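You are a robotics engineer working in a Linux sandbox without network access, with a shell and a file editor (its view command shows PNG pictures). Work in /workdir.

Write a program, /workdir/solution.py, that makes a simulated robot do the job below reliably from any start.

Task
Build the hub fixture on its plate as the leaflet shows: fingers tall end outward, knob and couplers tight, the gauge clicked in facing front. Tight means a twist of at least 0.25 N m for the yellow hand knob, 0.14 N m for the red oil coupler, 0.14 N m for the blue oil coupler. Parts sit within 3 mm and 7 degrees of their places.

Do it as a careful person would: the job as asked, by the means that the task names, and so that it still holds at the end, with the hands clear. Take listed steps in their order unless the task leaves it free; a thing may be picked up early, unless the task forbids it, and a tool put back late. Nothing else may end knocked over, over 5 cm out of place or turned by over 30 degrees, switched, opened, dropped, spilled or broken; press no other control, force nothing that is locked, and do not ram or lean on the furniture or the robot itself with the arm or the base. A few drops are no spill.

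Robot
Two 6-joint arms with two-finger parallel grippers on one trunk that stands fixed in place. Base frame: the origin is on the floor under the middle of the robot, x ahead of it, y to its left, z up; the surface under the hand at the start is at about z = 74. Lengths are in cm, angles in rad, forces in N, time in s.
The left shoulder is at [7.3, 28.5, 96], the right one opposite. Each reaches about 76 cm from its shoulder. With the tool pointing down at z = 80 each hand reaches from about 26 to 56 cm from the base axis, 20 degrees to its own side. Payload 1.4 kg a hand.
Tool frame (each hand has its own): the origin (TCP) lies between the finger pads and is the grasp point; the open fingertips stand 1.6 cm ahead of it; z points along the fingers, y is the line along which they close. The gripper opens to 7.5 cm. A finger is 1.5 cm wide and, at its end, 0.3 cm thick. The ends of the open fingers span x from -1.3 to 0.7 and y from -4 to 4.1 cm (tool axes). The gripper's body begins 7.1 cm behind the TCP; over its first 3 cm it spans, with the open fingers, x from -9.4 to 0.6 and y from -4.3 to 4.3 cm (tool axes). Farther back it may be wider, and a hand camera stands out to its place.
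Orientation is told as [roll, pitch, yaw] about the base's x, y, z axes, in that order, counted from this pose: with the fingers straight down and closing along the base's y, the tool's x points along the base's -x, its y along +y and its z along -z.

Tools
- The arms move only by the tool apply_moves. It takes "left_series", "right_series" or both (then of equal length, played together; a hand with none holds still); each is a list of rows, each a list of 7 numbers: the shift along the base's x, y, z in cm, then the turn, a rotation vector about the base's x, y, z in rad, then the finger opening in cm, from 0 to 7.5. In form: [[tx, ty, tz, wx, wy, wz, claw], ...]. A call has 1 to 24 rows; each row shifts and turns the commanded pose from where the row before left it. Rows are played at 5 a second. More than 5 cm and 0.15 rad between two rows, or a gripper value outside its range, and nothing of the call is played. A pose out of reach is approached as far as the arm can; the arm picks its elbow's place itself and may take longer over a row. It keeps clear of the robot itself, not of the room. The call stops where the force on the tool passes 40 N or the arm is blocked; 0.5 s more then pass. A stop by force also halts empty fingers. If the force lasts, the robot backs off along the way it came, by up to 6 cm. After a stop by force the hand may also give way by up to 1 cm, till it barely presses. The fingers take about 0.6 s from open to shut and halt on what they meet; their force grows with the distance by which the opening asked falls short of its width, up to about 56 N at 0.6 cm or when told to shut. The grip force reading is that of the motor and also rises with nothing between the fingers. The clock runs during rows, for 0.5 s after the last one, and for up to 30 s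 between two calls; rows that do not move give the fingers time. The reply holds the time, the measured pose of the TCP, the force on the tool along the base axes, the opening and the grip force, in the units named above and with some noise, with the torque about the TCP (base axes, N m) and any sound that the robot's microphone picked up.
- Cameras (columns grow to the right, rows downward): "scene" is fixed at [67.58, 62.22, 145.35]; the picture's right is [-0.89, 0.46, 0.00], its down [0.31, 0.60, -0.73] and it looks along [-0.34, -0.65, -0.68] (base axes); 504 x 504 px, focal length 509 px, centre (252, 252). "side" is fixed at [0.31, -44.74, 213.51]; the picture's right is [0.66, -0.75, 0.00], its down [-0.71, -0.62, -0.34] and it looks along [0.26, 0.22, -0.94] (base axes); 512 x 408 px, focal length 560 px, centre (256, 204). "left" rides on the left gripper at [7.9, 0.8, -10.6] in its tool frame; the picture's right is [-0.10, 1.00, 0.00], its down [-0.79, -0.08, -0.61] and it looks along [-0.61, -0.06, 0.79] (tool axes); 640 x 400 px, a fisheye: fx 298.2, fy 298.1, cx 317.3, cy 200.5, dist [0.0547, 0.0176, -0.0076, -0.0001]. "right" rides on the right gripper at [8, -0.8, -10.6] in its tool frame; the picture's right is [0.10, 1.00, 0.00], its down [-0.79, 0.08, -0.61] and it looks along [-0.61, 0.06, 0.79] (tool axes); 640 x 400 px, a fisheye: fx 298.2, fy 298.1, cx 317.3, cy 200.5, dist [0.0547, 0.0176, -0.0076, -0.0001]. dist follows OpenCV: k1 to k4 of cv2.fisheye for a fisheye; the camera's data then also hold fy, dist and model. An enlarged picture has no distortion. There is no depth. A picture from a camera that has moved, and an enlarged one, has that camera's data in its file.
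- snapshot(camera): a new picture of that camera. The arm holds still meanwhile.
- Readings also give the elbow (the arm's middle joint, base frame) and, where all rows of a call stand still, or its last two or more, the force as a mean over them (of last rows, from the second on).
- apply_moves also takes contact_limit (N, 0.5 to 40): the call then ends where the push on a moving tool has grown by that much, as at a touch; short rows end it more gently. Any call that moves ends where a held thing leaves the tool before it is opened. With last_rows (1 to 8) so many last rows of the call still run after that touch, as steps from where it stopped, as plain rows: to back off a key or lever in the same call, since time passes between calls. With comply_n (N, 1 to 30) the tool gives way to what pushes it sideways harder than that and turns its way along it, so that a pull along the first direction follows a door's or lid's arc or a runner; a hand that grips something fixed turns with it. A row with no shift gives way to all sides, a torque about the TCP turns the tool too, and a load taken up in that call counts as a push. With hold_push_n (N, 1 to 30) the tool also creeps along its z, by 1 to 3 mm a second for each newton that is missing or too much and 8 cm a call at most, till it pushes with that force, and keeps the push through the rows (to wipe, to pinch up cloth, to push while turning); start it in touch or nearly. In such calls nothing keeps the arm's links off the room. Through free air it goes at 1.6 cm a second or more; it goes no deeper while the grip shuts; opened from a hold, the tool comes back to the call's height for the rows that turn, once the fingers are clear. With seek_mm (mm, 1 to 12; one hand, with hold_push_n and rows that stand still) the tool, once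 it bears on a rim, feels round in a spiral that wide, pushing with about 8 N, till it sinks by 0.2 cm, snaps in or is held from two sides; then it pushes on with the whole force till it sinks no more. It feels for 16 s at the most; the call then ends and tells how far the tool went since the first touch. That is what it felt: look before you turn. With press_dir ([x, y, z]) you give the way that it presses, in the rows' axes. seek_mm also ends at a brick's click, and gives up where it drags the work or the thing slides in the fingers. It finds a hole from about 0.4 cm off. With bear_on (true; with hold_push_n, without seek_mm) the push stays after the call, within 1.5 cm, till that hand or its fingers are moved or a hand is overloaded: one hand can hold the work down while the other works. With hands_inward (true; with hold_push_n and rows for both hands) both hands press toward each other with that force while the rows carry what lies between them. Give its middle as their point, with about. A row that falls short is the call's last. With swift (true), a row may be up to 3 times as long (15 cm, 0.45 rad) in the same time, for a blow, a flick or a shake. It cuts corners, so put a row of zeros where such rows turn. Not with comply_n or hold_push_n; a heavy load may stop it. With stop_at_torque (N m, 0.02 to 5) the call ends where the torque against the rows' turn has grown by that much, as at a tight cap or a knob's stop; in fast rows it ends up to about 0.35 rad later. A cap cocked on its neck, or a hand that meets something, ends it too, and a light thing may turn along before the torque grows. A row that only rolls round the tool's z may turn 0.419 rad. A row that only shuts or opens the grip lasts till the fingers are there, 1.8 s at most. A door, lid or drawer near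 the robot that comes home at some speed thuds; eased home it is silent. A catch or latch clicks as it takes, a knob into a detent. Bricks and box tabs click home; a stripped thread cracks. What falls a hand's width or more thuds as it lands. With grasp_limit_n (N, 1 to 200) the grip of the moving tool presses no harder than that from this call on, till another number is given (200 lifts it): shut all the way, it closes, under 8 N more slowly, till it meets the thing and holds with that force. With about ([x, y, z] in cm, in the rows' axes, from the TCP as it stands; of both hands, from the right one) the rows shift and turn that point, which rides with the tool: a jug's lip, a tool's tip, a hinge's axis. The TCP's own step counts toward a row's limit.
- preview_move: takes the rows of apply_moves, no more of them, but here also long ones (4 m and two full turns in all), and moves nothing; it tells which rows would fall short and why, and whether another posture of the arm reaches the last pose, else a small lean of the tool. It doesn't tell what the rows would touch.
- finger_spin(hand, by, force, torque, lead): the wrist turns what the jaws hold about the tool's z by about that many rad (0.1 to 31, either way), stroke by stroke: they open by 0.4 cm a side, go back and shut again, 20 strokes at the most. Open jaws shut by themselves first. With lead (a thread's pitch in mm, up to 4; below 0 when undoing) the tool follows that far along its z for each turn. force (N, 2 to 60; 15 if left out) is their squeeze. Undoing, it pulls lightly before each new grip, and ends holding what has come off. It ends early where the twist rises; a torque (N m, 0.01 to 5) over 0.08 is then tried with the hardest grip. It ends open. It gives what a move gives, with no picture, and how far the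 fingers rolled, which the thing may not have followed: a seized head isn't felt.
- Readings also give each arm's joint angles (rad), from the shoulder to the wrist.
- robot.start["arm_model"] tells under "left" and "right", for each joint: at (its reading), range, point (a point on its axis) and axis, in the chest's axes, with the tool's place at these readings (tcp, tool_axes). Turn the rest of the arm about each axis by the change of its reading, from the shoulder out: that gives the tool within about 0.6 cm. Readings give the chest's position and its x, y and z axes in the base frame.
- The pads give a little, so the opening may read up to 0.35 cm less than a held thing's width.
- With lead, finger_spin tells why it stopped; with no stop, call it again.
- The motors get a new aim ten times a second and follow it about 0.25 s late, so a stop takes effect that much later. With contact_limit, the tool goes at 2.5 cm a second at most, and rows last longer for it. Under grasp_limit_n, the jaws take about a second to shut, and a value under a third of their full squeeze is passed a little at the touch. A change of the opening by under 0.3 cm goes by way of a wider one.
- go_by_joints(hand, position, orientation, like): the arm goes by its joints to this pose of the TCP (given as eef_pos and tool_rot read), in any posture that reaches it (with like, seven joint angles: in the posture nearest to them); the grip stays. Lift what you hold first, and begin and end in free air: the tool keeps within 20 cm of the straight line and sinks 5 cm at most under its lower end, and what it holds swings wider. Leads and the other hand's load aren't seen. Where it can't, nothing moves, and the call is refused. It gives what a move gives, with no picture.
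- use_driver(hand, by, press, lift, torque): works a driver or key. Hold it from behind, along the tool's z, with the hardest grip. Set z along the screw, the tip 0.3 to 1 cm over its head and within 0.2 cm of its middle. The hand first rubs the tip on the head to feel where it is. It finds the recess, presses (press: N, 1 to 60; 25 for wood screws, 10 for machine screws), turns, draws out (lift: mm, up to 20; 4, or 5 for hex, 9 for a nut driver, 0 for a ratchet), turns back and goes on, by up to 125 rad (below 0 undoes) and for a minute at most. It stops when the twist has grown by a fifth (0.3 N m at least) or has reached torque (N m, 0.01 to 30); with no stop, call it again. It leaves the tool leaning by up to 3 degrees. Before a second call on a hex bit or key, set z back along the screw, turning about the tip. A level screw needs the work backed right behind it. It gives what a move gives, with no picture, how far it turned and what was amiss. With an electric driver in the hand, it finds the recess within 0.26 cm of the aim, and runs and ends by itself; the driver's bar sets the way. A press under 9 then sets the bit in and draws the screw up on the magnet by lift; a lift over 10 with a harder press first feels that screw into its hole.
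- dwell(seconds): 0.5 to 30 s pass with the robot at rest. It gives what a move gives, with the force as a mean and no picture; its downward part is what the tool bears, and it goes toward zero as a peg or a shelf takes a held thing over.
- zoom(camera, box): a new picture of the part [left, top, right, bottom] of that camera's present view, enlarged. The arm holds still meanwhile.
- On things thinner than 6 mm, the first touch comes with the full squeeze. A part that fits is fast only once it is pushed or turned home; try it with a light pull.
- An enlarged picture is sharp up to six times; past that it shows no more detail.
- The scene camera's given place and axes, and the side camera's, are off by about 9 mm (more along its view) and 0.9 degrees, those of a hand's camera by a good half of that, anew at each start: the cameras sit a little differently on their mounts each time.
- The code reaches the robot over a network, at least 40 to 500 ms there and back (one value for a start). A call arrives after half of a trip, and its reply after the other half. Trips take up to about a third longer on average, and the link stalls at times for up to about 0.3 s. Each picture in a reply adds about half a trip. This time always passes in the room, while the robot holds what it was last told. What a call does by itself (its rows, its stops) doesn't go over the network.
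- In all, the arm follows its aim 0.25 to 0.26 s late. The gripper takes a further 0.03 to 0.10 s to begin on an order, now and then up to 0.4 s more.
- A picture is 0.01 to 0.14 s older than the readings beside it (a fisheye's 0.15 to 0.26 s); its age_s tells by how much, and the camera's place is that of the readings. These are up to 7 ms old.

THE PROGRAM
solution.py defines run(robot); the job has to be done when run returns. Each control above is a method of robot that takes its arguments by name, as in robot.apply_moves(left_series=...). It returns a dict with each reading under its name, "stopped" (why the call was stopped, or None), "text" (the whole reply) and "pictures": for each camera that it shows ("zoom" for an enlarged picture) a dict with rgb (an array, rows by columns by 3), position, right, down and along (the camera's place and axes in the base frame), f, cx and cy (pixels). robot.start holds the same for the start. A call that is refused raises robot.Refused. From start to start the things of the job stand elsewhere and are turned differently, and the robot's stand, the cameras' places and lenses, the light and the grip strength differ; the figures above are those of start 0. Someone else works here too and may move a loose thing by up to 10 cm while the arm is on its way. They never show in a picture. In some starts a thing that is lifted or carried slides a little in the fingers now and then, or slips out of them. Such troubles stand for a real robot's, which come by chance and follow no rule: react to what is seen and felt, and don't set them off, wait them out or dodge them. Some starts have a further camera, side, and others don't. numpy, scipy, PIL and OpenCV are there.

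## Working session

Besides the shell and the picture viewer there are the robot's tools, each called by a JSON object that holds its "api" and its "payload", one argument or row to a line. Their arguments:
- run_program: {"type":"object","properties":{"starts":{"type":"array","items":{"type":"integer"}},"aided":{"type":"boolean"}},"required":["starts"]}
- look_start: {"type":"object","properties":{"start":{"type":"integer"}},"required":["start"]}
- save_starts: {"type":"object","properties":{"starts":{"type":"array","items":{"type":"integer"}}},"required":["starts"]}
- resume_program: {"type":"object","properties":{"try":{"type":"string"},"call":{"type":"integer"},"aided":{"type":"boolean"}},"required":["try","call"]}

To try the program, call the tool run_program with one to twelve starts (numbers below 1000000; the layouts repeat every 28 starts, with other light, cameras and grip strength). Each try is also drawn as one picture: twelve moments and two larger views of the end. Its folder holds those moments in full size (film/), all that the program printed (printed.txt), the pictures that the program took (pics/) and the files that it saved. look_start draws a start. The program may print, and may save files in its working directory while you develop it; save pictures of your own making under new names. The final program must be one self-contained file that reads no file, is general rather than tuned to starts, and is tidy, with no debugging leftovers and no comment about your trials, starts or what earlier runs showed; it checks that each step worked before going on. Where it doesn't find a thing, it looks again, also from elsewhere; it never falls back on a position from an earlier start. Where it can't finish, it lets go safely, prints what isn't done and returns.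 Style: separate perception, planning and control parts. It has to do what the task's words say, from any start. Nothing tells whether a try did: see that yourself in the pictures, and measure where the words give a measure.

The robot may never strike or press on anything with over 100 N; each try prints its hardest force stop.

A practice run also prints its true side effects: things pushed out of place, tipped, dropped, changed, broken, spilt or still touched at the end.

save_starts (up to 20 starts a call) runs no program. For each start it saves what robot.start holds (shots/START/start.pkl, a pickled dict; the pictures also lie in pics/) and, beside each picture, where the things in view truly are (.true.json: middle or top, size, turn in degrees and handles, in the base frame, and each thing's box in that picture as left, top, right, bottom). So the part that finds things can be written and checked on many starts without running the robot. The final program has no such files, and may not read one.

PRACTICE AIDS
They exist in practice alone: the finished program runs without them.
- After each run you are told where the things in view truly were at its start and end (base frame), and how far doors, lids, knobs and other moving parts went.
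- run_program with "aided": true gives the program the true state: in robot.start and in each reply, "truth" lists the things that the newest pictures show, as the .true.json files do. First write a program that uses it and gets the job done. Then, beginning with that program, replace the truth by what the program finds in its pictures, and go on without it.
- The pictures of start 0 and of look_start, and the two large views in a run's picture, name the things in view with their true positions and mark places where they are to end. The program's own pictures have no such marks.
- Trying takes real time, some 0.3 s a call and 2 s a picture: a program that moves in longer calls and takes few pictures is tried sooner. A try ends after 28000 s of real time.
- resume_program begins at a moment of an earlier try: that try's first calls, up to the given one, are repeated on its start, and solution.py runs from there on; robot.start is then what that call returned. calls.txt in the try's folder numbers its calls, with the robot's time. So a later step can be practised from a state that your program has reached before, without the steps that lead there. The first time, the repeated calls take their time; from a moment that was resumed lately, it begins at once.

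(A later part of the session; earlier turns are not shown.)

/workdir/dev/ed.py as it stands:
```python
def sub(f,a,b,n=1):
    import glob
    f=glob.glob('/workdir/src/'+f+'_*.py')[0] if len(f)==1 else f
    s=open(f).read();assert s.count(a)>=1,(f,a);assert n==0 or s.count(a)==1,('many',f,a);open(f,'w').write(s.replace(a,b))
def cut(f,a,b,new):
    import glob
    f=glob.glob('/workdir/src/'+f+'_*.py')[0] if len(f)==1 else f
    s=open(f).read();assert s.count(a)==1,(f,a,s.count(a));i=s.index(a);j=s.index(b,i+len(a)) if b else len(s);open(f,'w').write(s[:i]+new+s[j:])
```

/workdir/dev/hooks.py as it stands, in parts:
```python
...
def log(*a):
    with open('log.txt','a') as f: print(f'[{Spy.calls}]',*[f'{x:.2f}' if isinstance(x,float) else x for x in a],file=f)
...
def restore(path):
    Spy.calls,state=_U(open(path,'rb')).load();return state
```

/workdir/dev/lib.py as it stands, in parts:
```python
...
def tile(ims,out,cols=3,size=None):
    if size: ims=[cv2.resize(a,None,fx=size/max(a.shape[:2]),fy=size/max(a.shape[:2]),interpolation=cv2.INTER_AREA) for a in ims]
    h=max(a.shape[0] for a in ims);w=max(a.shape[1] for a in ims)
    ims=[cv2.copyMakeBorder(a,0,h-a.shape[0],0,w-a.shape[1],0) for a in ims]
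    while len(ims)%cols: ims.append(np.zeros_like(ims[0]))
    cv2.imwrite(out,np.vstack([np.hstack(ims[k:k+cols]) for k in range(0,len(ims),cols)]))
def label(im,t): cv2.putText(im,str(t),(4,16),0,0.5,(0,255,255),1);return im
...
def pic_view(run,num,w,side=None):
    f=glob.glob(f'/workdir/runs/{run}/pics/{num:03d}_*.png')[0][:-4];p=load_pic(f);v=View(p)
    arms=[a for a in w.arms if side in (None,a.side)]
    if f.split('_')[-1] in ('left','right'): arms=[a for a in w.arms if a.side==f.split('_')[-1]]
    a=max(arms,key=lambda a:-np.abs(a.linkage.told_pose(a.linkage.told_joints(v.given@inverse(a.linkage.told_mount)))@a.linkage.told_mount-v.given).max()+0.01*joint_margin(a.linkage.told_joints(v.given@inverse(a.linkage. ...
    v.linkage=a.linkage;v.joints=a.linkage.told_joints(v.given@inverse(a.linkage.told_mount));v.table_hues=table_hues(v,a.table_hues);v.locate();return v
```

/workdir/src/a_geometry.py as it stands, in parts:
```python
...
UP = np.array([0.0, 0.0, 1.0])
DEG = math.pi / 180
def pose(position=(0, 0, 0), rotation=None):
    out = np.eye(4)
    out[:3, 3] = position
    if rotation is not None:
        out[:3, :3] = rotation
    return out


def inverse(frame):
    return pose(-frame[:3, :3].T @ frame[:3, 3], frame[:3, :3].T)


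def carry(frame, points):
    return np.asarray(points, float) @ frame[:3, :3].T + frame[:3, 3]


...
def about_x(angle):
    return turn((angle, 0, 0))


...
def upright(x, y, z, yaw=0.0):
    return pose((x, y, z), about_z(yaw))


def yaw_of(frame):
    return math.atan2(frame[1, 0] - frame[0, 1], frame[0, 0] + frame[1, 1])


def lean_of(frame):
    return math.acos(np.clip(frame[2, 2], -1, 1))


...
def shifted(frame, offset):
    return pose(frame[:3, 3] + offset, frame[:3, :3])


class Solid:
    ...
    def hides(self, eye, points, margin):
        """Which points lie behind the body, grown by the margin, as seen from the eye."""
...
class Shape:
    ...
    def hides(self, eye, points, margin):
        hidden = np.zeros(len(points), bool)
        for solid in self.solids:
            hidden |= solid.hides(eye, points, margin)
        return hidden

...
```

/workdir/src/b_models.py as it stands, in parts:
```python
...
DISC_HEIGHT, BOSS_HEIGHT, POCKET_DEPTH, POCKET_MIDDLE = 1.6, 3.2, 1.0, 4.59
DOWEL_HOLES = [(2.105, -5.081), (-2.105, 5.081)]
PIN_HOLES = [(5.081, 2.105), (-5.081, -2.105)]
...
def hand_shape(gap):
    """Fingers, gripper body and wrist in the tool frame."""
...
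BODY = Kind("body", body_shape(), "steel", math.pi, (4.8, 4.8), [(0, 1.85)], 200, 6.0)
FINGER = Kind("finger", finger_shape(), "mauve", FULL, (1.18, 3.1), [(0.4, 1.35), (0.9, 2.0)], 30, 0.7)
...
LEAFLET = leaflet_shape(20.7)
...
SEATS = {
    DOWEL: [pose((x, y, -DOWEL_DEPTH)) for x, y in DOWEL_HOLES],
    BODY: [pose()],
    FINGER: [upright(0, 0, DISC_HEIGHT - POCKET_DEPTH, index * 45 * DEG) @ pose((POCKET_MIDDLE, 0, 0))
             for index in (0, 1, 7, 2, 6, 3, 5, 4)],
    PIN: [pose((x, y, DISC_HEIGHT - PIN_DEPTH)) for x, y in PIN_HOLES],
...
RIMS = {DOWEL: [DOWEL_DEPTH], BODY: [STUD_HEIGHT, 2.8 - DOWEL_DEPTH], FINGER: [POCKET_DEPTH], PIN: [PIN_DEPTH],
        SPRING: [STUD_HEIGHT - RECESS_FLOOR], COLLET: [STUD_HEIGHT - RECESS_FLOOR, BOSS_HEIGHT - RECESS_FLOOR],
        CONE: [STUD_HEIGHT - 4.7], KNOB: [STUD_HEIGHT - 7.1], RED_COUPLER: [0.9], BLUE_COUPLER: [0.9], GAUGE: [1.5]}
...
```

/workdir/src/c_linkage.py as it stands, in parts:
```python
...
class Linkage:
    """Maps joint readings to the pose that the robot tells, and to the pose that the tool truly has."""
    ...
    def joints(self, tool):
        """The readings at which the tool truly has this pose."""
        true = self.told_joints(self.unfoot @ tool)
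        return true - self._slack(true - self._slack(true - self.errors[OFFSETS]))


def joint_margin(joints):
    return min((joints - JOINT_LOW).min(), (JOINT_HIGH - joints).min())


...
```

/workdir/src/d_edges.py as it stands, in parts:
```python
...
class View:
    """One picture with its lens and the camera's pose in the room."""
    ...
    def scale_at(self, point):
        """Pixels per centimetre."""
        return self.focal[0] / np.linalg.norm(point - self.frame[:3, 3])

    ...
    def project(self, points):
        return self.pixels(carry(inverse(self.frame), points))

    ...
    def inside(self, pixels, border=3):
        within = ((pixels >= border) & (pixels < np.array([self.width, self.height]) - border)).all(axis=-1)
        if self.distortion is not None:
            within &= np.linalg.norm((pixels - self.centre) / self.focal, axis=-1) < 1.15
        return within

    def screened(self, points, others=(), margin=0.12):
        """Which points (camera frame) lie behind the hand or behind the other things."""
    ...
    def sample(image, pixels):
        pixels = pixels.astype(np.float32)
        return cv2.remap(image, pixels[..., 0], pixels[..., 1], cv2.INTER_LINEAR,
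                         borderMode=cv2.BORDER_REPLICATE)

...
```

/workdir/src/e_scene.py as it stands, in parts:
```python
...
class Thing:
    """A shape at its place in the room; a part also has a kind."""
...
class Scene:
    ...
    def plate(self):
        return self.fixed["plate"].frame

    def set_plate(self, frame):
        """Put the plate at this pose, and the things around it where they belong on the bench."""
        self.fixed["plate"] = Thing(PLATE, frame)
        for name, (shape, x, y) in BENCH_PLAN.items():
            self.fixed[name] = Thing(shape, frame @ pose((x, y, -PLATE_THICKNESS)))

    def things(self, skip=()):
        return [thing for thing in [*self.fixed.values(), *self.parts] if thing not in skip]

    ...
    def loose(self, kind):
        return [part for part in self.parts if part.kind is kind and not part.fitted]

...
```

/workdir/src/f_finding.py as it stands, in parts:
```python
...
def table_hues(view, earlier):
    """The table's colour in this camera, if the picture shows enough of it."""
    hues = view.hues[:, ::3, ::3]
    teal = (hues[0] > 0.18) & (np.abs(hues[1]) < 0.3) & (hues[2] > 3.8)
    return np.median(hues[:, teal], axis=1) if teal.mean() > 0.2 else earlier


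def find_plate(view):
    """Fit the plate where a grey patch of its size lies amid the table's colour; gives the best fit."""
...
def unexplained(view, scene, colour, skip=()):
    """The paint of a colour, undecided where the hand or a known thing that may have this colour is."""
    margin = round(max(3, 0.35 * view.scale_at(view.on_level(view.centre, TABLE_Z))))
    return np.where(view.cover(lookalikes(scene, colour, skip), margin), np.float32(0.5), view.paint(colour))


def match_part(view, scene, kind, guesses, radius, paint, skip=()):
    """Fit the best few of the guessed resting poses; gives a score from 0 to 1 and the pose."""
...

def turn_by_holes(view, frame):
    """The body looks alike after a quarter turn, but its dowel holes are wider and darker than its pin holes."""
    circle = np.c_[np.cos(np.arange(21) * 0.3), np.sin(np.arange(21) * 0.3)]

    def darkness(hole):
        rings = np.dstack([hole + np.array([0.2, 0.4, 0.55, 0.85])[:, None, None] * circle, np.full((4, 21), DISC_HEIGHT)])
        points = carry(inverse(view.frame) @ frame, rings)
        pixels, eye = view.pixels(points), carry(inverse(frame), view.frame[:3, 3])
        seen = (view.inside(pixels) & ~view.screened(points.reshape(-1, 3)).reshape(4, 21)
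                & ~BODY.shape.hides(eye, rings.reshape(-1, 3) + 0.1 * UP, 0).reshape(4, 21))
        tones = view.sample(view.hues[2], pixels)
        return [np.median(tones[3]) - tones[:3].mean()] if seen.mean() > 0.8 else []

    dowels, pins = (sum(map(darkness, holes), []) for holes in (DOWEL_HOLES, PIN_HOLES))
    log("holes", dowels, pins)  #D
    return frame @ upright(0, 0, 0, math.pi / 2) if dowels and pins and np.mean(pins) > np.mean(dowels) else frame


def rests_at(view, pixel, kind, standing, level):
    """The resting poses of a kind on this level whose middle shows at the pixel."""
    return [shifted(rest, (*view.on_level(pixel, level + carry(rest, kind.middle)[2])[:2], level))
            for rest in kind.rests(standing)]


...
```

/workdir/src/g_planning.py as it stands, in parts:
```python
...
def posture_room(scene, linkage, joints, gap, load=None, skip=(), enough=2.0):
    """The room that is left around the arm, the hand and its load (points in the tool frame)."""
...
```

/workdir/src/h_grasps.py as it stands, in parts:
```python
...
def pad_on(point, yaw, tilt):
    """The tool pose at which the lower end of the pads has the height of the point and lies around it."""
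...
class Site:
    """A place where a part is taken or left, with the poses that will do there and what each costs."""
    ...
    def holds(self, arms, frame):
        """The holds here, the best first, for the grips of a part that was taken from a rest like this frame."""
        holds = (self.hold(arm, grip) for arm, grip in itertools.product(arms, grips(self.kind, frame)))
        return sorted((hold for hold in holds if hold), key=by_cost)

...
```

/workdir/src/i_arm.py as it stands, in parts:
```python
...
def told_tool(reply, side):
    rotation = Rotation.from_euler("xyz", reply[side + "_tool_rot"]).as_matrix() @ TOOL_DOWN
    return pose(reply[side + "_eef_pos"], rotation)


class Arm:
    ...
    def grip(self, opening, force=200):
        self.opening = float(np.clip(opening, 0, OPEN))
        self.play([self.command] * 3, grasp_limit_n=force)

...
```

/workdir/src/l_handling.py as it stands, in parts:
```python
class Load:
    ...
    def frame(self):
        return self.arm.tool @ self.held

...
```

```bash
cd /workdir; cat > w/pl2.py <<'E'
exec(open('dev/lib.py').read())
pl=pickle.load(open('w/plates.pkl','rb'))
for s in range(28):
    st=pickle.load(open(f'shots/{s}/start.pkl','rb'));res=[]
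    for c,p in st['pictures'].items():
        v=View(p);v.table_hues=table_hues(v,np.float32((0.42,0.04,4.9)))
        if c in('left','right'): v.screens=[(hand_shape(7.5),inverse(v.given)@told_tool(st,c))]
        f=find_plate(v)
        if f.frame is not None: res.append((f.support*min(1,f.count/250),c,f.frame[:3,3],yaw_of(f.frame)/DEG))
    r=max(res,key=lambda r:r[0]);print(s,r[1],round(r[0],2),r[2].round(1),round(r[3],1),np.round(pl.get(s,[0,0])[:2],1))
    if s not in pl and r[0]>.4: pl[s]=np.array([*r[2][:2],0])
pickle.dump(pl,open('w/plates2.pkl','wb'))
E
python w/pl2.py
```

```text
0 left 0.88 [ 42.3 -10.9  76. ] 2.7 [ 43.7 -13.1]
1 right 0.87 [ 43.8 -16.1  76.7] -1.3 [0 0]
2 scene 0.91 [44.8 -5.9 75.6] -0.8 [47.1 -6.3]
3 right 0.89 [ 48.1 -17.1  76.4] 0.7 [0 0]
4 scene 0.92 [54.4  3.9 75.3] 0.6 [53.2  3.3]
5 side 0.91 [53.6  4.8 75.7] -0.0 [53.5  2.7]
6 scene 0.91 [ 37.1 -10.1  75.6] -0.1 [0 0]
7 side 0.95 [48.3 -1.4 76.8] -0.3 [46.3 -2.4]
8 right 0.93 [ 53.9 -11.1  76.4] 0.9 [ 53.2 -10.7]
9 side 0.91 [ 56.9 -11.3  76.6] -0.1 [58.3 -9.4]
10 scene 0.9 [ 47.7 -16.   76. ] -0.8 [0 0]
11 side 0.88 [ 53.3 -16.3  75.4] -0.4 [ 53.7 -15.7]
12 right 0.91 [48.6 -3.  78.1] 3.2 [0 0]
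13 scene 0.91 [57.2  8.6 76. ] 0.5 [57.2  8.5]
14 right 0.88 [48.1 -6.2 76.6] -1.4 [48.9 -4.7]
15 side 0.95 [ 54.1 -14.9  76.2] -0.6 [ 54.2 -16.4]
16 right 0.91 [ 48.4 -21.7  76.6] 0.9 [0 0]
17 side 0.95 [ 42.8 -16.9  75.7] -0.1 [ 42.6 -15.4]
18 side 0.87 [48.6 -4.8 77.4] 0.3 [47.9 -3. ]
19 side 0.94 [57.1 -1.5 75.9] -0.5 [57.7 -1.7]
20 scene 0.93 [ 53.1 -16.8  75.2] -0.2 [ 53.  -16.9]
21 side 0.85 [58.4  8.9 75.3] -0.1 [0 0]
22 side 0.87 [ 42.5 -20.4  76.5] -0.5 [ 43.  -20.7]
23 side 0.85 [ 48.  -16.2  76.5] -0.2 [0 0]
24 side 0.98 [51.5 -4.5 75.3] 0.2 [51.4 -4.5]
25 scene 0.94 [53.3 -7.1 74.4] 0.5 [53.  -6.6]
26 side 0.96 [ 53.8 -20.6  75.4] 0.0 [ 53.7 -20.6]
27 side 0.93 [52.9 -5.7 75.1] -0.0 [52.9 -5.7]
```

```bash
cd /workdir; cat > w/seats.py <<'E'
exec(open('dev/lib.py').read())
pl=pickle.load(open('w/plates2.pkl','rb'))
class A:
    def __init__(s,side): s.side=side;s.linkage=Linkage(side,np.eye(4))
arms=[A('right'),A('left')]
for s in map(int,sys.argv[1].split(',')):
    sc=Scene();sc.set_plate(upright(pl[s][0],pl[s][1],76));sc.fixed['leaflet']=Thing(LEAFLET,sc.plate@pose((15,0,-2)))
    out=[]
    for k,seats in SEATS.items():
        for seat in seats:
            tg=Site(sc,k,sc.plate@seat,max(4,RIMS[k][0]+2.5),care=1.0)
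            hs=tg.holds(arms,tg.frame)
            def d(h):
                t=h.frame@h.grip.tool
                return f'{h.arm.side[0]}{round(math.acos(min(1,-t[2,2]))/DEG)}'+('X' if h.grip.cost>=2 else 'h' if h.grip.cost else '')+(f'~{lean_of(h.frame)/DEG:.0f}' if lean_of(h.frame)>.01 else '')+f'/{h.cost:.1f}'
            out.append(f'{k.name[:3]}:'+(d(hs[0]) if hs else 'NONE'))
            p=Thing(k.shape,sc.plate@seat,k);p.fitted=True;sc.parts.append(p)
    print(s,np.round(pl[s][:2]),' '.join(out))
E
time python w/seats.py 0,6,4,8,9,11,13,19,21,26,16
```

```text
0 [ 44. -13.] dow:r0/0.5 dow:r0/0.5 bod:r0/0.1 fin:r8/0.2 fin:r8/0.2 fin:r0/0.2 fin:r0/0.2 fin:r0/0.3 fin:r0/0.3 fin:r0/0.4 fin:r0/0.4 pin:r0h/0.6 pin:r0h/0.7 spr:r0/0.1 col:r0/0.1 con:r20/1.6 kno:r0/0.1 red:r0/0.1 blu:r0/0.1 gau:r0/0.1
6 [ 37. -10.] dow:r0/0.5 dow:r0/0.5 bod:r0/0.0 fin:r0/0.1 fin:r0/0.0 fin:r0/0.2 fin:r0/0.2 fin:r0/0.5 fin:r0/0.3 fin:r0/0.3 fin:r0/0.4 pin:r0h/0.6 pin:l16h/0.6 spr:r0/0.0 col:r0/0.0 con:r20/1.5 kno:r0/0.1 red:r0/0.1 blu:r0/0.1 gau:r0/0.0
4 [53.  3.] dow:r32/1.0 dow:l16/0.8 bod:l32/0.5 fin:l32h/1.6 fin:l32X/2.9 fin:l32h/1.4 fin:l32/0.9 fin:r40/1.3 fin:l24/0.4 fin:r24/0.4 fin:l24/0.5 pin:l32/1.3 pin:l16/0.8 spr:l32/0.5 col:l32/0.5 con:l28/2.7 kno:l32/0.6 red:r8/0.2 blu:r16/0.4 gau:r32/0.6
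8 [ 53. -11.] dow:r16/0.7 dow:r16/0.8 bod:r24/0.4 fin:r24/0.8 fin:r24/0.8 fin:r24/1.3 fin:r24/1.3 fin:r0/0.3 fin:r0/0.3 fin:r24/0.5 fin:r24/0.5 pin:l48/2.1 pin:r0h/0.7 spr:r24/0.4 col:r24/0.4 con:r20/1.7 kno:r24/0.5 red:r0/0.1 blu:r8/0.2 gau:r24/0.4
9 [58. -9.] dow:r32/1.0 dow:r32/1.0 bod:r32/0.5 fin:r32/3.2 fin:r32/3.3 fin:r32X/3.4 fin:r32X/3.2 fin:r28/2.4 fin:l40/0.9 fin:r24/0.5 fin:r24/0.5 pin:l55h/3.4 pin:r0h/1.3 spr:r32/0.5 col:r32/0.5 con:NONE kno:r32/0.7 red:r8/0.2 blu:r24/0.5 gau:r32/0.6
11 [ 54. -16.] dow:r16/0.8 dow:r16/0.8 bod:r24/0.3 fin:r24/0.4 fin:r24/0.5 fin:r24/0.7 fin:r24/0.8 fin:r0/0.3 fin:r0/0.7 fin:r0/0.5 fin:r0/0.4 pin:r40h/2.6 pin:r0h/0.6 spr:r16/0.3 col:r24/0.3 con:r20/1.7 kno:r16/0.4 red:r0/0.1 blu:r8/0.2 gau:r24/0.3
13 [57.  8.] dow:r40/1.5 dow:l16/0.8 bod:l32/0.5 fin:l32h/2.6 fin:l32X/3.1 fin:l32h/2.6 fin:l28/1.5 fin:l32X/3.1 fin:l24/0.5 fin:r32/0.6 fin:l24/0.5 pin:l40/1.7 pin:l24h/0.9 spr:l32/0.5 col:l32/0.5 con:NONE kno:l32/0.6 red:r16/0.4 blu:r32/0.6 gau:r40/1.5
19 [58. -2.] dow:r32/1.0 dow:l32/1.0 bod:r40/0.9 fin:NONE fin:l40X/3.6 fin:r40X/3.4 fin:l55/3.0 fin:r28/2.5 fin:l32/0.6 fin:r24/0.4 fin:r24/0.6 pin:l48/2.3 pin:l32/1.0 spr:r40/0.9 col:r40/0.9 con:NONE kno:r40/1.0 red:r8/0.3 blu:r24/0.4 gau:r40/1.0
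21 [58.  9.] dow:l40/1.6 dow:l24/0.9 bod:l32/0.6 fin:NONE fin:l40X/3.4 fin:r45X~3/6.8 fin:l28/2.6 fin:l32X/3.4 fin:l24/0.5 fin:r40/0.9 fin:l24/0.5 pin:l48/1.9 pin:l24h/0.9 spr:l32/0.5 col:l32/0.5 con:NONE kno:l32/0.7 red:r24/0.5 blu:r32/0.7 gau:r48/1.6
26 [ 54. -21.] dow:r16/0.8 dow:r8/0.6 bod:r16/0.3 fin:r24/0.4 fin:r24/0.5 fin:r24/0.6 fin:r16/0.7 fin:r0/0.3 fin:r0/0.5 fin:r0/0.4 fin:r0/0.3 pin:r32h/1.7 pin:r0h/0.6 spr:r16/0.2 col:r16/0.3 con:r20/1.7 kno:r16/0.3 red:r0/0.1 blu:r8/0.3 gau:r24/0.4
16 [ 48. -22.] dow:r0/0.5 dow:r0/0.5 bod:r8/0.1 fin:r8/0.2 fin:r8/0.2 fin:r0/0.2 fin:r0/0.2 fin:r0/0.3 fin:r0/0.5 fin:r0/0.4 fin:r0/0.3 pin:r0h/0.7 pin:r0h/0.6 spr:r8/0.1 col:r8/0.1 con:r20/1.6 kno:r8/0.2 red:r0/0.1 blu:r0/0.1 gau:r16/0.3
real	1m54.325s
user	1m54.287s
sys	0m0.096s
```

```bash
cd /workdir; cat > w/far.py <<'E'
exec(open('dev/lib.py').read())
pl=pickle.load(open('w/plates2.pkl','rb'))
L={s:Linkage(s,np.eye(4)) for s in ('right','left')}
def best(sc,seat,across,x,z,up,roll):
    res=[]
    for side,l in L.items():
      for sg in ((1,-1) if roll else (1,)):
        fr=seat@pose((0,0,up),about_x(sg*roll*DEG))
        for k in ((1,3) if across else (0,2)):
            for t in np.arange(-44,62,2):
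                tool=fr@pad_on(np.array([x,0,z]),k*math.pi/2,t*DEG);j=l.joints(tool)
                if joint_margin(j)<0.04 or joint_margin(l.joints(shifted(tool,3*UP)))<0.0: continue
                r=posture_room(sc,l,j,(3.1 if across else 1.18)+(0.0 if across else 0.3),enough=0.3)
                if r>-0.05 - 0.1*across: res.append((abs(t),f'{side[0]}{t}({r:.1f})'));
    return min(res)[1] if res else '-'
for s in map(int,sys.argv[1].split(',')):
    sc=Scene();sc.set_plate(upright(pl[s][0],pl[s][1],76));sc.fixed['leaflet']=Thing(LEAFLET,sc.plate@pose((15,0,-2)))
    p=Thing(BODY.shape,sc.plate,BODY);sc.parts.append(p)
    print(s,np.round(pl[s][:2],1))
    for idx,seat in zip((0,1,7,2,6),SEATS[FINGER]):
        seat=sc.plate@seat
        print('  seat',idx,' '.join(f'{n}:{best(sc,seat,*a):10s}' for n,a in dict(N=(0,.4,1.35,0,0),H=(0,.9,2.0,0,0),HH=(0,1.0,2.4,0,0),HHup=(0,1.0,2.4,.5,0),R3=(0,.9,2.0,0.2,3),R6=(0,.9,2.0,.5,6),R10=(0,.9,2.0,.6,10),X=(1,0,.7,.5,0)).items()),flush=True)
        sc.parts.append(Thing(FINGER.shape,seat,FINGER))
E
(python w/far.py 4,9,13 > w/o1.txt &  python w/far.py 19,21,5 > w/o2.txt; wait); cat w/o1.txt w/o2.txt
```

```text
4 [53.2  3.3]
  seat 0 N:l28(0.2)   H:l28(0.3)   HH:l30(0.3)   HHup:l30(0.3)   R3:l28(0.3)   R6:l26(0.3)   R10:l24(0.3)   X:l46(-0.1) 
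  seat 1 N:-          H:r36(0.0)   HH:r36(0.3)   HHup:l-26(-0.0) R3:l30(0.3)   R6:l20(0.3)   R10:l8(0.3)    X:l30(-0.1) 
  seat 7 N:l28(0.2)   H:l28(0.3)   HH:l28(0.3)   HHup:l30(0.3)   R3:l28(0.3)   R6:l28(0.3)   R10:l26(0.3)   X:r30(-0.1) 
  seat 2 N:l0(0.3)    H:l0(0.3)    HH:l0(0.3)    HHup:l0(0.3)    R3:l0(0.3)    R6:l0(0.3)    R10:l0(0.3)    X:l12(-0.1) 
  seat 6 N:r-6(0.3)   H:r-6(0.3)   HH:r-6(0.3)   HHup:r-6(0.3)   R3:r-6(0.3)   R6:r-6(0.3)   R10:r-8(0.3)   X:l30(-0.1) 
9 [58.3 -9.4]
  seat 0 N:r32(-0.0)  H:r34(0.2)   HH:r34(0.3)   HHup:r34(0.3)   R3:r32(0.3)   R6:r32(0.3)   R10:r30(0.3)   X:-         
  seat 1 N:r32(-0.0)  H:r34(0.2)   HH:r34(0.3)   HHup:r34(0.3)   R3:r32(0.3)   R6:r30(0.3)   R10:r30(0.3)   X:l44(-0.1) 
  seat 7 N:-          H:-          HH:r46(-0.0)  HHup:r46(0.0)   R3:r38(-0.0)  R6:r32(0.3)   R10:r22(0.3)   X:r30(-0.1) 
  seat 2 N:l58(0.3)   H:l58(0.3)   HH:l58(0.3)   HHup:r50(0.0)   R3:l52(0.3)   R6:r32(0.3)   R10:r22(0.3)   X:r30(-0.1) 
  seat 6 N:r-16(0.3)  H:r-18(0.3)  HH:r-20(0.3)  HHup:r-20(0.3)  R3:r-2(0.3)   R6:r0(0.3)    R10:r0(0.3)    X:r30(-0.1) 
13 [57.2  8.5]
  seat 0 N:l30(0.0)   H:l32(0.3)   HH:l32(0.3)   HHup:l32(0.3)   R3:l30(0.3)   R6:l30(0.3)   R10:l28(0.3)   X:-         
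  seat 1 N:-          H:-          HH:l46(-0.0)  HHup:l44(0.0)   R3:l36(0.1)   R6:l28(0.3)   R10:l20(0.3)   X:l30(-0.1) 
  seat 7 N:l30(0.0)   H:l32(0.3)   HH:l32(0.3)   HHup:l32(0.3)   R3:l30(0.3)   R6:l30(0.3)   R10:l28(0.3)   X:r40(-0.1) 
  seat 2 N:l-6(0.3)   H:l-6(0.3)   HH:l-8(0.3)   HHup:l-8(0.3)   R3:l0(0.3)    R6:l0(0.3)    R10:l0(0.3)    X:l30(-0.1) 
  seat 6 N:r52(0.2)   H:r52(0.3)   HH:l46(-0.0)  HHup:l44(0.0)   R3:l36(0.1)   R6:l28(0.3)   R10:l20(0.3)   X:l30(-0.1) 
19 [57.7 -1.7]
  seat 0 N:-          H:-          HH:r42(0.0)   HHup:r42(0.1)   R3:-          R6:-          R10:r36(0.3)   X:-         
  seat 1 N:-          H:-          HH:r40(0.0)   HHup:r40(0.2)   R3:r38(-0.0)  R6:-          R10:r36(0.3)   X:l34(-0.1) 
  seat 7 N:-          H:-          HH:l46(-0.0)  HHup:l44(0.0)   R3:-          R6:-          R10:-          X:r30(-0.1) 
  seat 2 N:l-30(0.2)  H:l-28(0.3)  HH:l-30(0.3)  HHup:l-30(0.3)  R3:l-20(0.3)  R6:l-10(0.3)  R10:l0(0.3)    X:l30(-0.1) 
  seat 6 N:r-22(0.3)  H:r-22(0.3)  HH:r-24(0.3)  HHup:r-24(0.3)  R3:r-12(0.3)  R6:r-4(0.3)   R10:r0(0.3)    X:r30(-0.1) 
21 [58.4  8.9]
  seat 0 N:l32(-0.0)  H:l34(0.2)   HH:l34(0.3)   HHup:l34(0.3)   R3:l32(0.3)   R6:l32(0.3)   R10:l30(0.3)   X:-         
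  seat 1 N:-          H:-          HH:-          HHup:l48(0.0)   R3:-          R6:l34(0.3)   R10:l24(0.3)   X:l30(-0.1) 
  seat 7 N:l32(-0.0)  H:l34(0.2)   HH:l34(0.3)   HHup:l34(0.3)   R3:l32(0.3)   R6:l32(0.3)   R10:l30(0.3)   X:r44(-0.1) 
  seat 2 N:l-20(0.2)  H:l-20(0.3)  HH:l-22(0.3)  HHup:l-22(0.3)  R3:l-4(0.3)   R6:l0(0.3)    R10:l0(0.3)    X:l30(-0.1) 
  seat 6 N:r58(0.2)   H:r58(0.3)   HH:r58(0.3)   HHup:l50(0.0)   R3:r52(0.3)   R6:l34(0.3)   R10:l24(0.3)   X:l30(-0.1) 
5 [53.5  2.7]
  seat 0 N:l28(0.2)   H:l30(0.3)   HH:l30(0.3)   HHup:l30(0.3)   R3:l28(0.3)   R6:l26(0.3)   R10:l24(0.3)   X:l48(-0.1) 
  seat 1 N:-          H:r36(0.0)   HH:r36(0.3)   HHup:r36(0.3)   R3:l34(0.3)   R6:l24(0.3)   R10:l12(0.3)   X:l30(-0.1) 
  seat 7 N:l28(0.2)   H:l30(0.3)   HH:l30(0.3)   HHup:l30(0.3)   R3:l28(0.3)   R6:l28(0.3)   R10:l28(0.3)   X:r30(-0.1) 
  seat 2 N:l0(0.3)    H:l0(0.3)    HH:l0(0.3)    HHup:l0(0.3)    R3:l0(0.3)    R6:l0(0.3)    R10:l0(0.3)    X:l12(-0.1) 
  seat 6 N:r-6(0.3)   H:r-4(0.3)   HH:r-6(0.3)   HHup:r-6(0.3)   R3:r-4(0.3)   R6:r-4(0.3)   R10:r-6(0.3)   X:l30(-0.1) 
```

```bash
cd /workdir; cat > w/holes.py <<'E'
exec(open('dev/lib.py').read())
rows=[]
for run,items in (('036_start9',[(140,143),(143,145),(157,160),(223,225),(287,289),(289,291)]),):
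    for c0,c in items:
        b=restore(f'runs/{run}/state_{c0}.pkl');body=b.scene.loose(BODY)[0]
        v=pic_view(run,c,b)
        paint=unexplained(v,b.scene,'steel',[body]);sc,fr=match_part(v,b.scene,BODY,[body.frame],1.3,paint,[body])
        row=[]
        for h in DOWEL_HOLES+PIN_HOLES:
            g=np.stack(np.meshgrid(np.linspace(-1,1,200),np.linspace(-1,1,200)),-1)+h
            px=v.project(carry(fr,np.dstack([g,np.full(g.shape[:2],DISC_HEIGHT)])))
            im=View.sample(v.rgb[...,::-1].copy(),px);im=cv2.LUT(im,(255*(np.arange(256)/255)**0.7).astype(np.uint8))
            for r in (0.5,0.63): 
                for a in np.arange(0,6.28,.4): cv2.circle(im,(int(100+100*r*math.cos(a)),int(100+100*r*math.sin(a))),1,(0,255,0) if r<.6 else (0,0,255),-1)
            row.append(label(im,f'{c} {v.scale_at(carry(fr,(*h,1.6))):.0f}'))
        rows+=row;print(c,v.rgb.shape)
tile(rows,'w/a.png',8)
E
cd /workdir; python w/holes.py; rm -f log.txt
```

```text
Traceback (most recent call last):
  File "/workdir/w/holes.py", line 6, in <module>
    v=pic_view(run,c,b)
  File "<string>", line 28, in pic_view
IndexError: list index out of range
```

View /workdir/w/a.png

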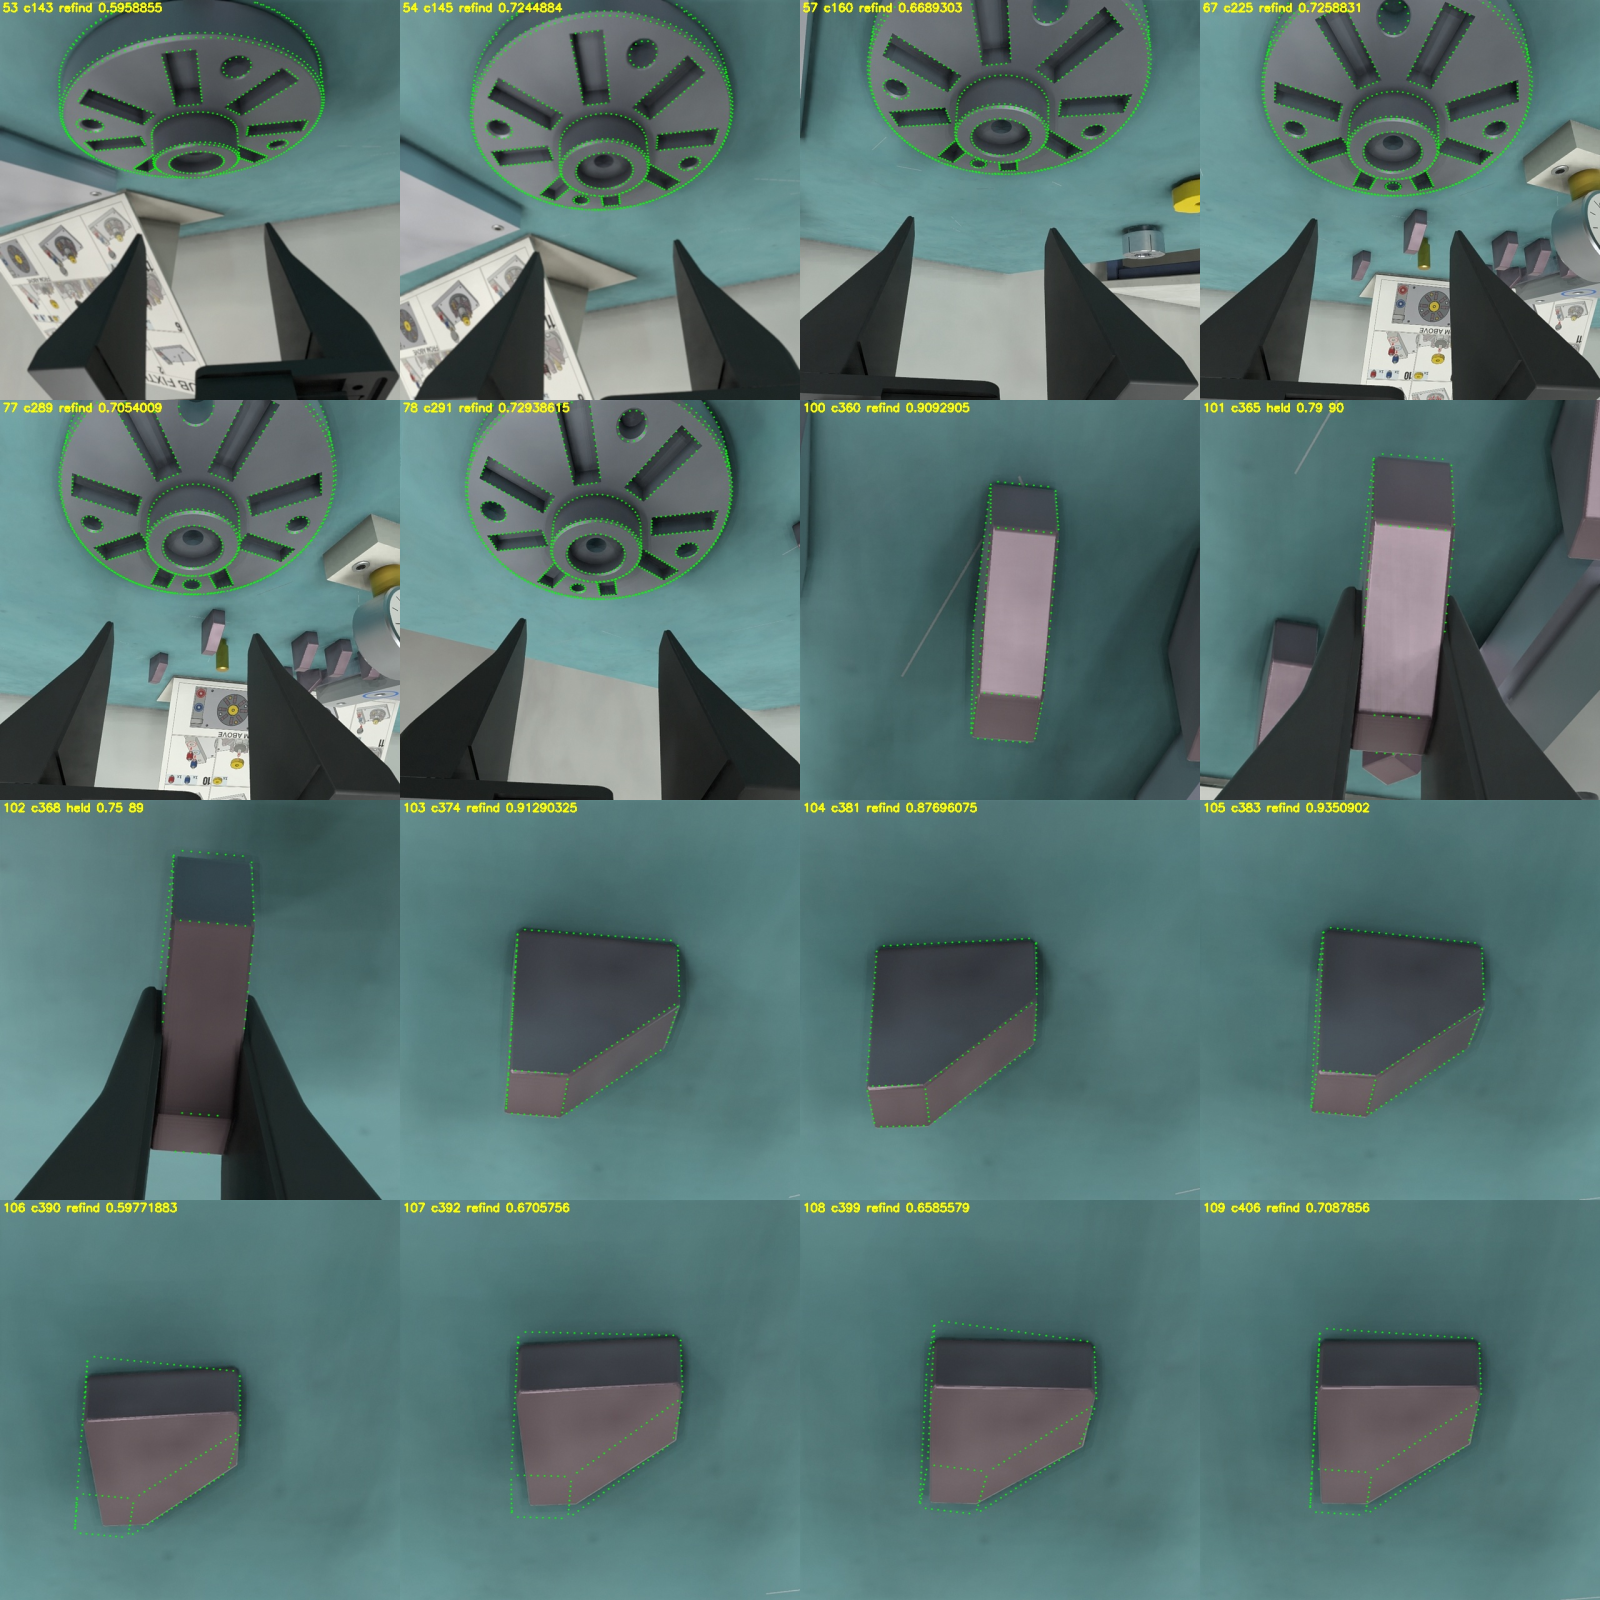

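```bash
cd /workdir; ls runs/036_start9/pics | grep png | awk -F_ '$1>=138 && $1<=166' | tr '\n' ' '; sed -i 's/v=pic_view(run,c,b)/v=pic_view(run,c+D,b)/; s/^rows=\[\]/rows=[];D=int(sys.argv[1])/' w/holes.py; sed -n 140,146p runs/036_start9/calls.txt
```

```text
138_zoom.png 146_zoom.png 149_zoom.png 154_zoom.png 158_zoom.png 140 225.2 s zoom
141 231.6 s apply_moves
142 235.8 s apply_moves
143 236.0 s zoom
144 240.4 s apply_moves
145 240.6 s zoom
146 242.3 s apply_moves
```

```bash
cd /workdir; df -h /workdir | tail -1; du -sh runs; ls runs/036_start9/pics | grep png | tr '\n' ' ' | sed 's/.png//g; s/_zoom/z/g; s/_right/r/g; s/_left/l/g'; cat runs/036_start9/pics/146_zoom.json | tr -d ' \n' | cut -c1-600
```

```text
/dev/vda        252G  2.8G   79G   4% /
1.3G	runs
000l 000r 000_scene 000_side 004z 005r 007r 010r 012r 015r 017r 020r 022r 025r 029z 030l 033l 035l 037l 040l 042l 045l 047l 049l 053l 054z 055z 056z 058l 061l 062z 064l 065z 068l 069z 071l 076r 077z 078z 079z 080z 081z 084r 085z 086z 087z 088z 089z 090z 092z 094r 095z 098r 100r 102r 106l 108l 109z 112l 114l 117l 119l 123r 125r 126z 129z 134z 138z 146z 149z 154z 158z 168z 172z 174z 180z 183z 192z 197z 201z 218z 235z 254z 258z 265z 271z 274z 290z 307z 324z 328z 335z 337z 342z 346z 354z 356z 362z 365z 373z 375z 383z 386z 399z 406z 408z 411z 416z 419z 426z 433z 436z 443z 446z 453z 461z 468z 476z 483z 490z 498z 505z 514z 521z 528z 538z 545z 553z 560z 567z 575z 582z 589z 597z 606z 614z 622z 630z 637z 645z 653z 662z 670z 677z 684z 693z 702z 709z {"position":[48.55,-20.47,87.96],"right":[-0.398,0.9173,-0.0149],"down":[0.4268,0.1994,0.8821],"along":[0.812,0.3448,-0.4708],"f":748.4,"cx":320.8,"cy":577.2,"age_s":0.21}
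```

```bash
cd /workdir; cat > w/holes.py <<'E'
exec(open('dev/lib.py').read())
rows=[]
for run,cs,hi in (('036_start9',[140,143,157,223,287,289],345),('036_start0',None,160)):
    cs=cs or sorted(int(f.split('_')[-1][:-4]) for f in glob.glob(f'runs/{run}/state_*'))[:3]
    bs=[restore(f'runs/{run}/state_{c0}.pkl') for c0 in cs]
    for f in sorted(glob.glob(f'runs/{run}/pics/*zoom.png')):
        c=int(f.split('/')[-1][:3])
        if c>hi: continue
        best=(0,)
        for b in bs:
            body=b.scene.loose(BODY)[0];v=pic_view(run,c,b)
            if not v.inside(v.project(body.middle),60) or carry(inverse(v.frame),body.middle)[2]<5: continue
            paint=unexplained(v,b.scene,'steel',[body]);sc,fr=match_part(v,b.scene,BODY,[body.frame],1.3,paint,[body])
            if sc>best[0]: best=(sc,fr,v)
        if best[0]<.55: continue
        sc,fr,v=best;row=[]
        for h in DOWEL_HOLES+PIN_HOLES:
            g=np.stack(np.meshgrid(np.linspace(-1,1,200),np.linspace(-1,1,200)),-1)+h
            px=v.project(carry(fr,np.dstack([g,np.full(g.shape[:2],DISC_HEIGHT)])))
            im=View.sample(v.rgb[...,::-1].copy(),px);im=cv2.LUT(im,(255*(np.arange(256)/255)**0.7).astype(np.uint8))
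            for r in (0.5,0.63): 
                for a in np.arange(0,6.28,.4): cv2.circle(im,(int(100+100*r*math.cos(a)),int(100+100*r*math.sin(a))),1,(0,255,0) if r<.6 else (0,0,255),-1)
            row.append(label(im,f'{c} {v.scale_at(carry(fr,(*h,1.6))):.0f} {sc:.2f}'))
        rows+=row;print(c,v.rgb.shape)
tile(rows,'w/a.png',8)
E
cd /workdir; python w/holes.py; rm -f log.txt
```

```text
4 (640, 640, 3)
55 (640, 640, 3)
158 (640, 640, 3)
168 (640, 640, 3)
172 (640, 640, 3)
174 (640, 640, 3)
265 (640, 640, 3)
335 (640, 640, 3)
337 (640, 640, 3)
3 (640, 640, 3)
58 (640, 640, 3)
```

View /workdir/w/a.png

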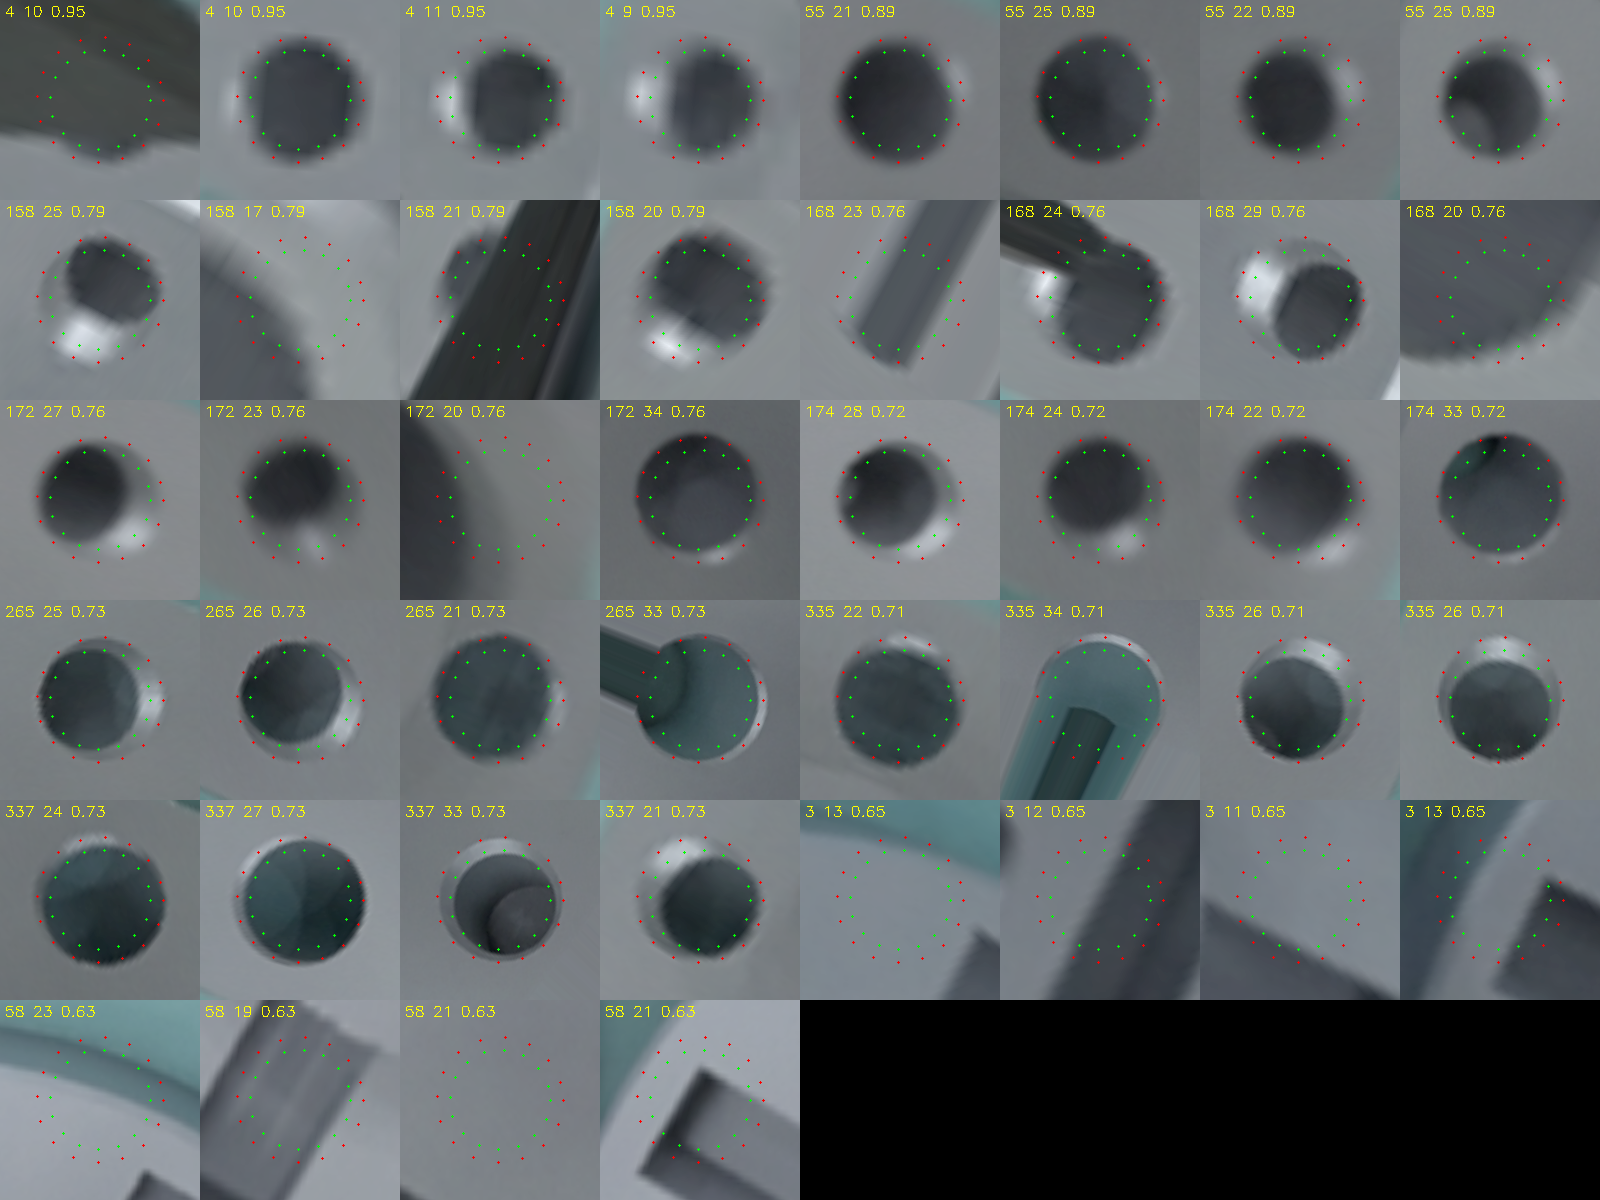

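```bash
cd /workdir; grep -n -B3 -A3 "no way" runs/036_start0/log.txt | cut -c1-150; python - <<'E'
exec(open('dev/ed.py').read())
cut('f','def turn_by_holes(view, frame):','def rests_at','''def hole_radius(view, frame, hole):
    """The radius of the dark core of a hole in the body's top, or None if it is not in plain sight."""
    radii, angles = np.arange(0.025, 0.9, 0.05), np.arange(24) * 15 * DEG
    rings = np.dstack([hole + radii[:, None, None] * np.c_[np.cos(angles), np.sin(angles)], np.full((18, 24), DISC_HEIGHT)])
    points, eye = carry(inverse(view.frame) @ frame, rings), carry(inverse(frame), view.frame[:3, 3])
    pixels = view.pixels(points)
    if (not view.inside(pixels).all() or view.screened(points[-1]).any()
            or BODY.shape.hides(eye, rings[-1] + 0.1 * UP, 0.1).any()):
        return None
    reds = view.sample(view.tone, pixels)[..., 0]
    around, core = np.median(reds[-2:]), np.median(reds[4:8])
    dark = (reds[8:15] < (around + core) / 2).mean(axis=1)
    return 0.4 + 0.05 * dark.sum() if around - core > 0.12 else None


def turn_by_holes(view, frame):
    """The body looks alike after a quarter turn, but its dowel holes are wider than its pin holes."""
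    radii = [hole_radius(view, frame, hole) for hole in DOWEL_HOLES + PIN_HOLES]
    log("holes", [radius and round(float(radius), 3) for radius in radii])  #D
    evidence = sum(sign * (radius - 0.565) for sign, radius in zip((1, 1, -1, -1), radii) if radius)
    return frame @ upright(0, 0, 0, math.pi / 2) if evidence < -0.02 else frame


''')
E
sed -i 's/^        rows+=row;print.*/        rows+=row;print(c,[hole_radius(v,fr,h) for h in DOWEL_HOLES+PIN_HOLES])/' w/holes.py; python w/holes.py | sed 's/np.float64//g'; rm -f log.txt
```

```text
28-[111] base 0.84 76 [-0.045  0.06   0.128  0.002 -0.    -0.   ]
29-[111] seated dowel 0.87 94 [ 0.002  0.002  0.041 -0.001 -0.004 -0.   ]
30-[111] checkpoint  cpu 32.81
31:[111] !! no way is found to bring a body to its place
32-[115] holes [np.float32(1.0429053), np.float32(0.8123176)] [np.float32(0.7950542), np.float32(0.79599214)]
33-[115] missing []
34-[115] checkpoint  cpu 40.21
4 [None, None, None, None]
55 [None, None, None, None]
158 [None, (0.5583333333333333), None, (0.49375)]
168 [None, (0.6041666666666667), (0.49375), None]
172 [None, (0.6062500000000001), (0.48958333333333337), (0.4916666666666667)]
174 [None, (0.6000000000000001), (0.49375), (0.4979166666666667)]
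265 [None, None, (0.5041666666666667), (0.5062500000000001)]
335 [(0.5958333333333334), None, (0.5062500000000001), (0.5041666666666667)]
337 [(0.59375), (0.6041666666666667), None, (0.49583333333333335)]
3 [None, None, None, None]
58 [None, None, None, None]
```

```bash
cd /workdir; python - <<'E'
exec(open('dev/ed.py').read())
sub('f','rings[-1] + 0.1 * UP, 0.1)','rings[-1] + 0.15 * UP, 0.1)')
sub('f','radius - 0.565','radius - 0.55')
E
python w/holes.py | sed 's/np.float64//g' | head -3; python - <<'E'
exec(open('dev/lib.py').read())
for c in (111,115):
    b=restore(f'runs/036_start0/state_{c}.pkl');p=b.scene.loose(BODY)[0];print(p.frame[:3,3],lean_of(p.frame)/DEG,yaw_of(p.frame)/DEG)
    s=Site(b.scene,BODY,p.frame,part=p);print(len(s.holds(b.arms,p.frame)), [(t.kind and t.kind.name,np.round(t.middle,1)) for t in b.scene.things([p]) if np.linalg.norm(t.middle-p.middle)<14])
    t=Site(b.scene,BODY,b.scene.plate,11.9,care=1.0);print(len(t.holds(b.arms,t.frame)))
E
rm -f log.txt
```

```text
4 [None, (0.5708333333333333), (0.5041666666666667), (0.5020833333333333)]
55 [(0.5708333333333334), (0.5895833333333333), (0.48958333333333337), (0.4979166666666667)]
158 [None, (0.5583333333333333), None, (0.49375)]
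[47.375  4.577 77.199] 179.94532232696804 82.45328850468245
122 [('dowel', array([39.6, -6.4, 76. ]))]
140
[48.129  4.518 74.05 ] 0.23611095371950194 102.70521671231003
128 [('dowel', array([39.6, -6.4, 76. ]))]
142
```

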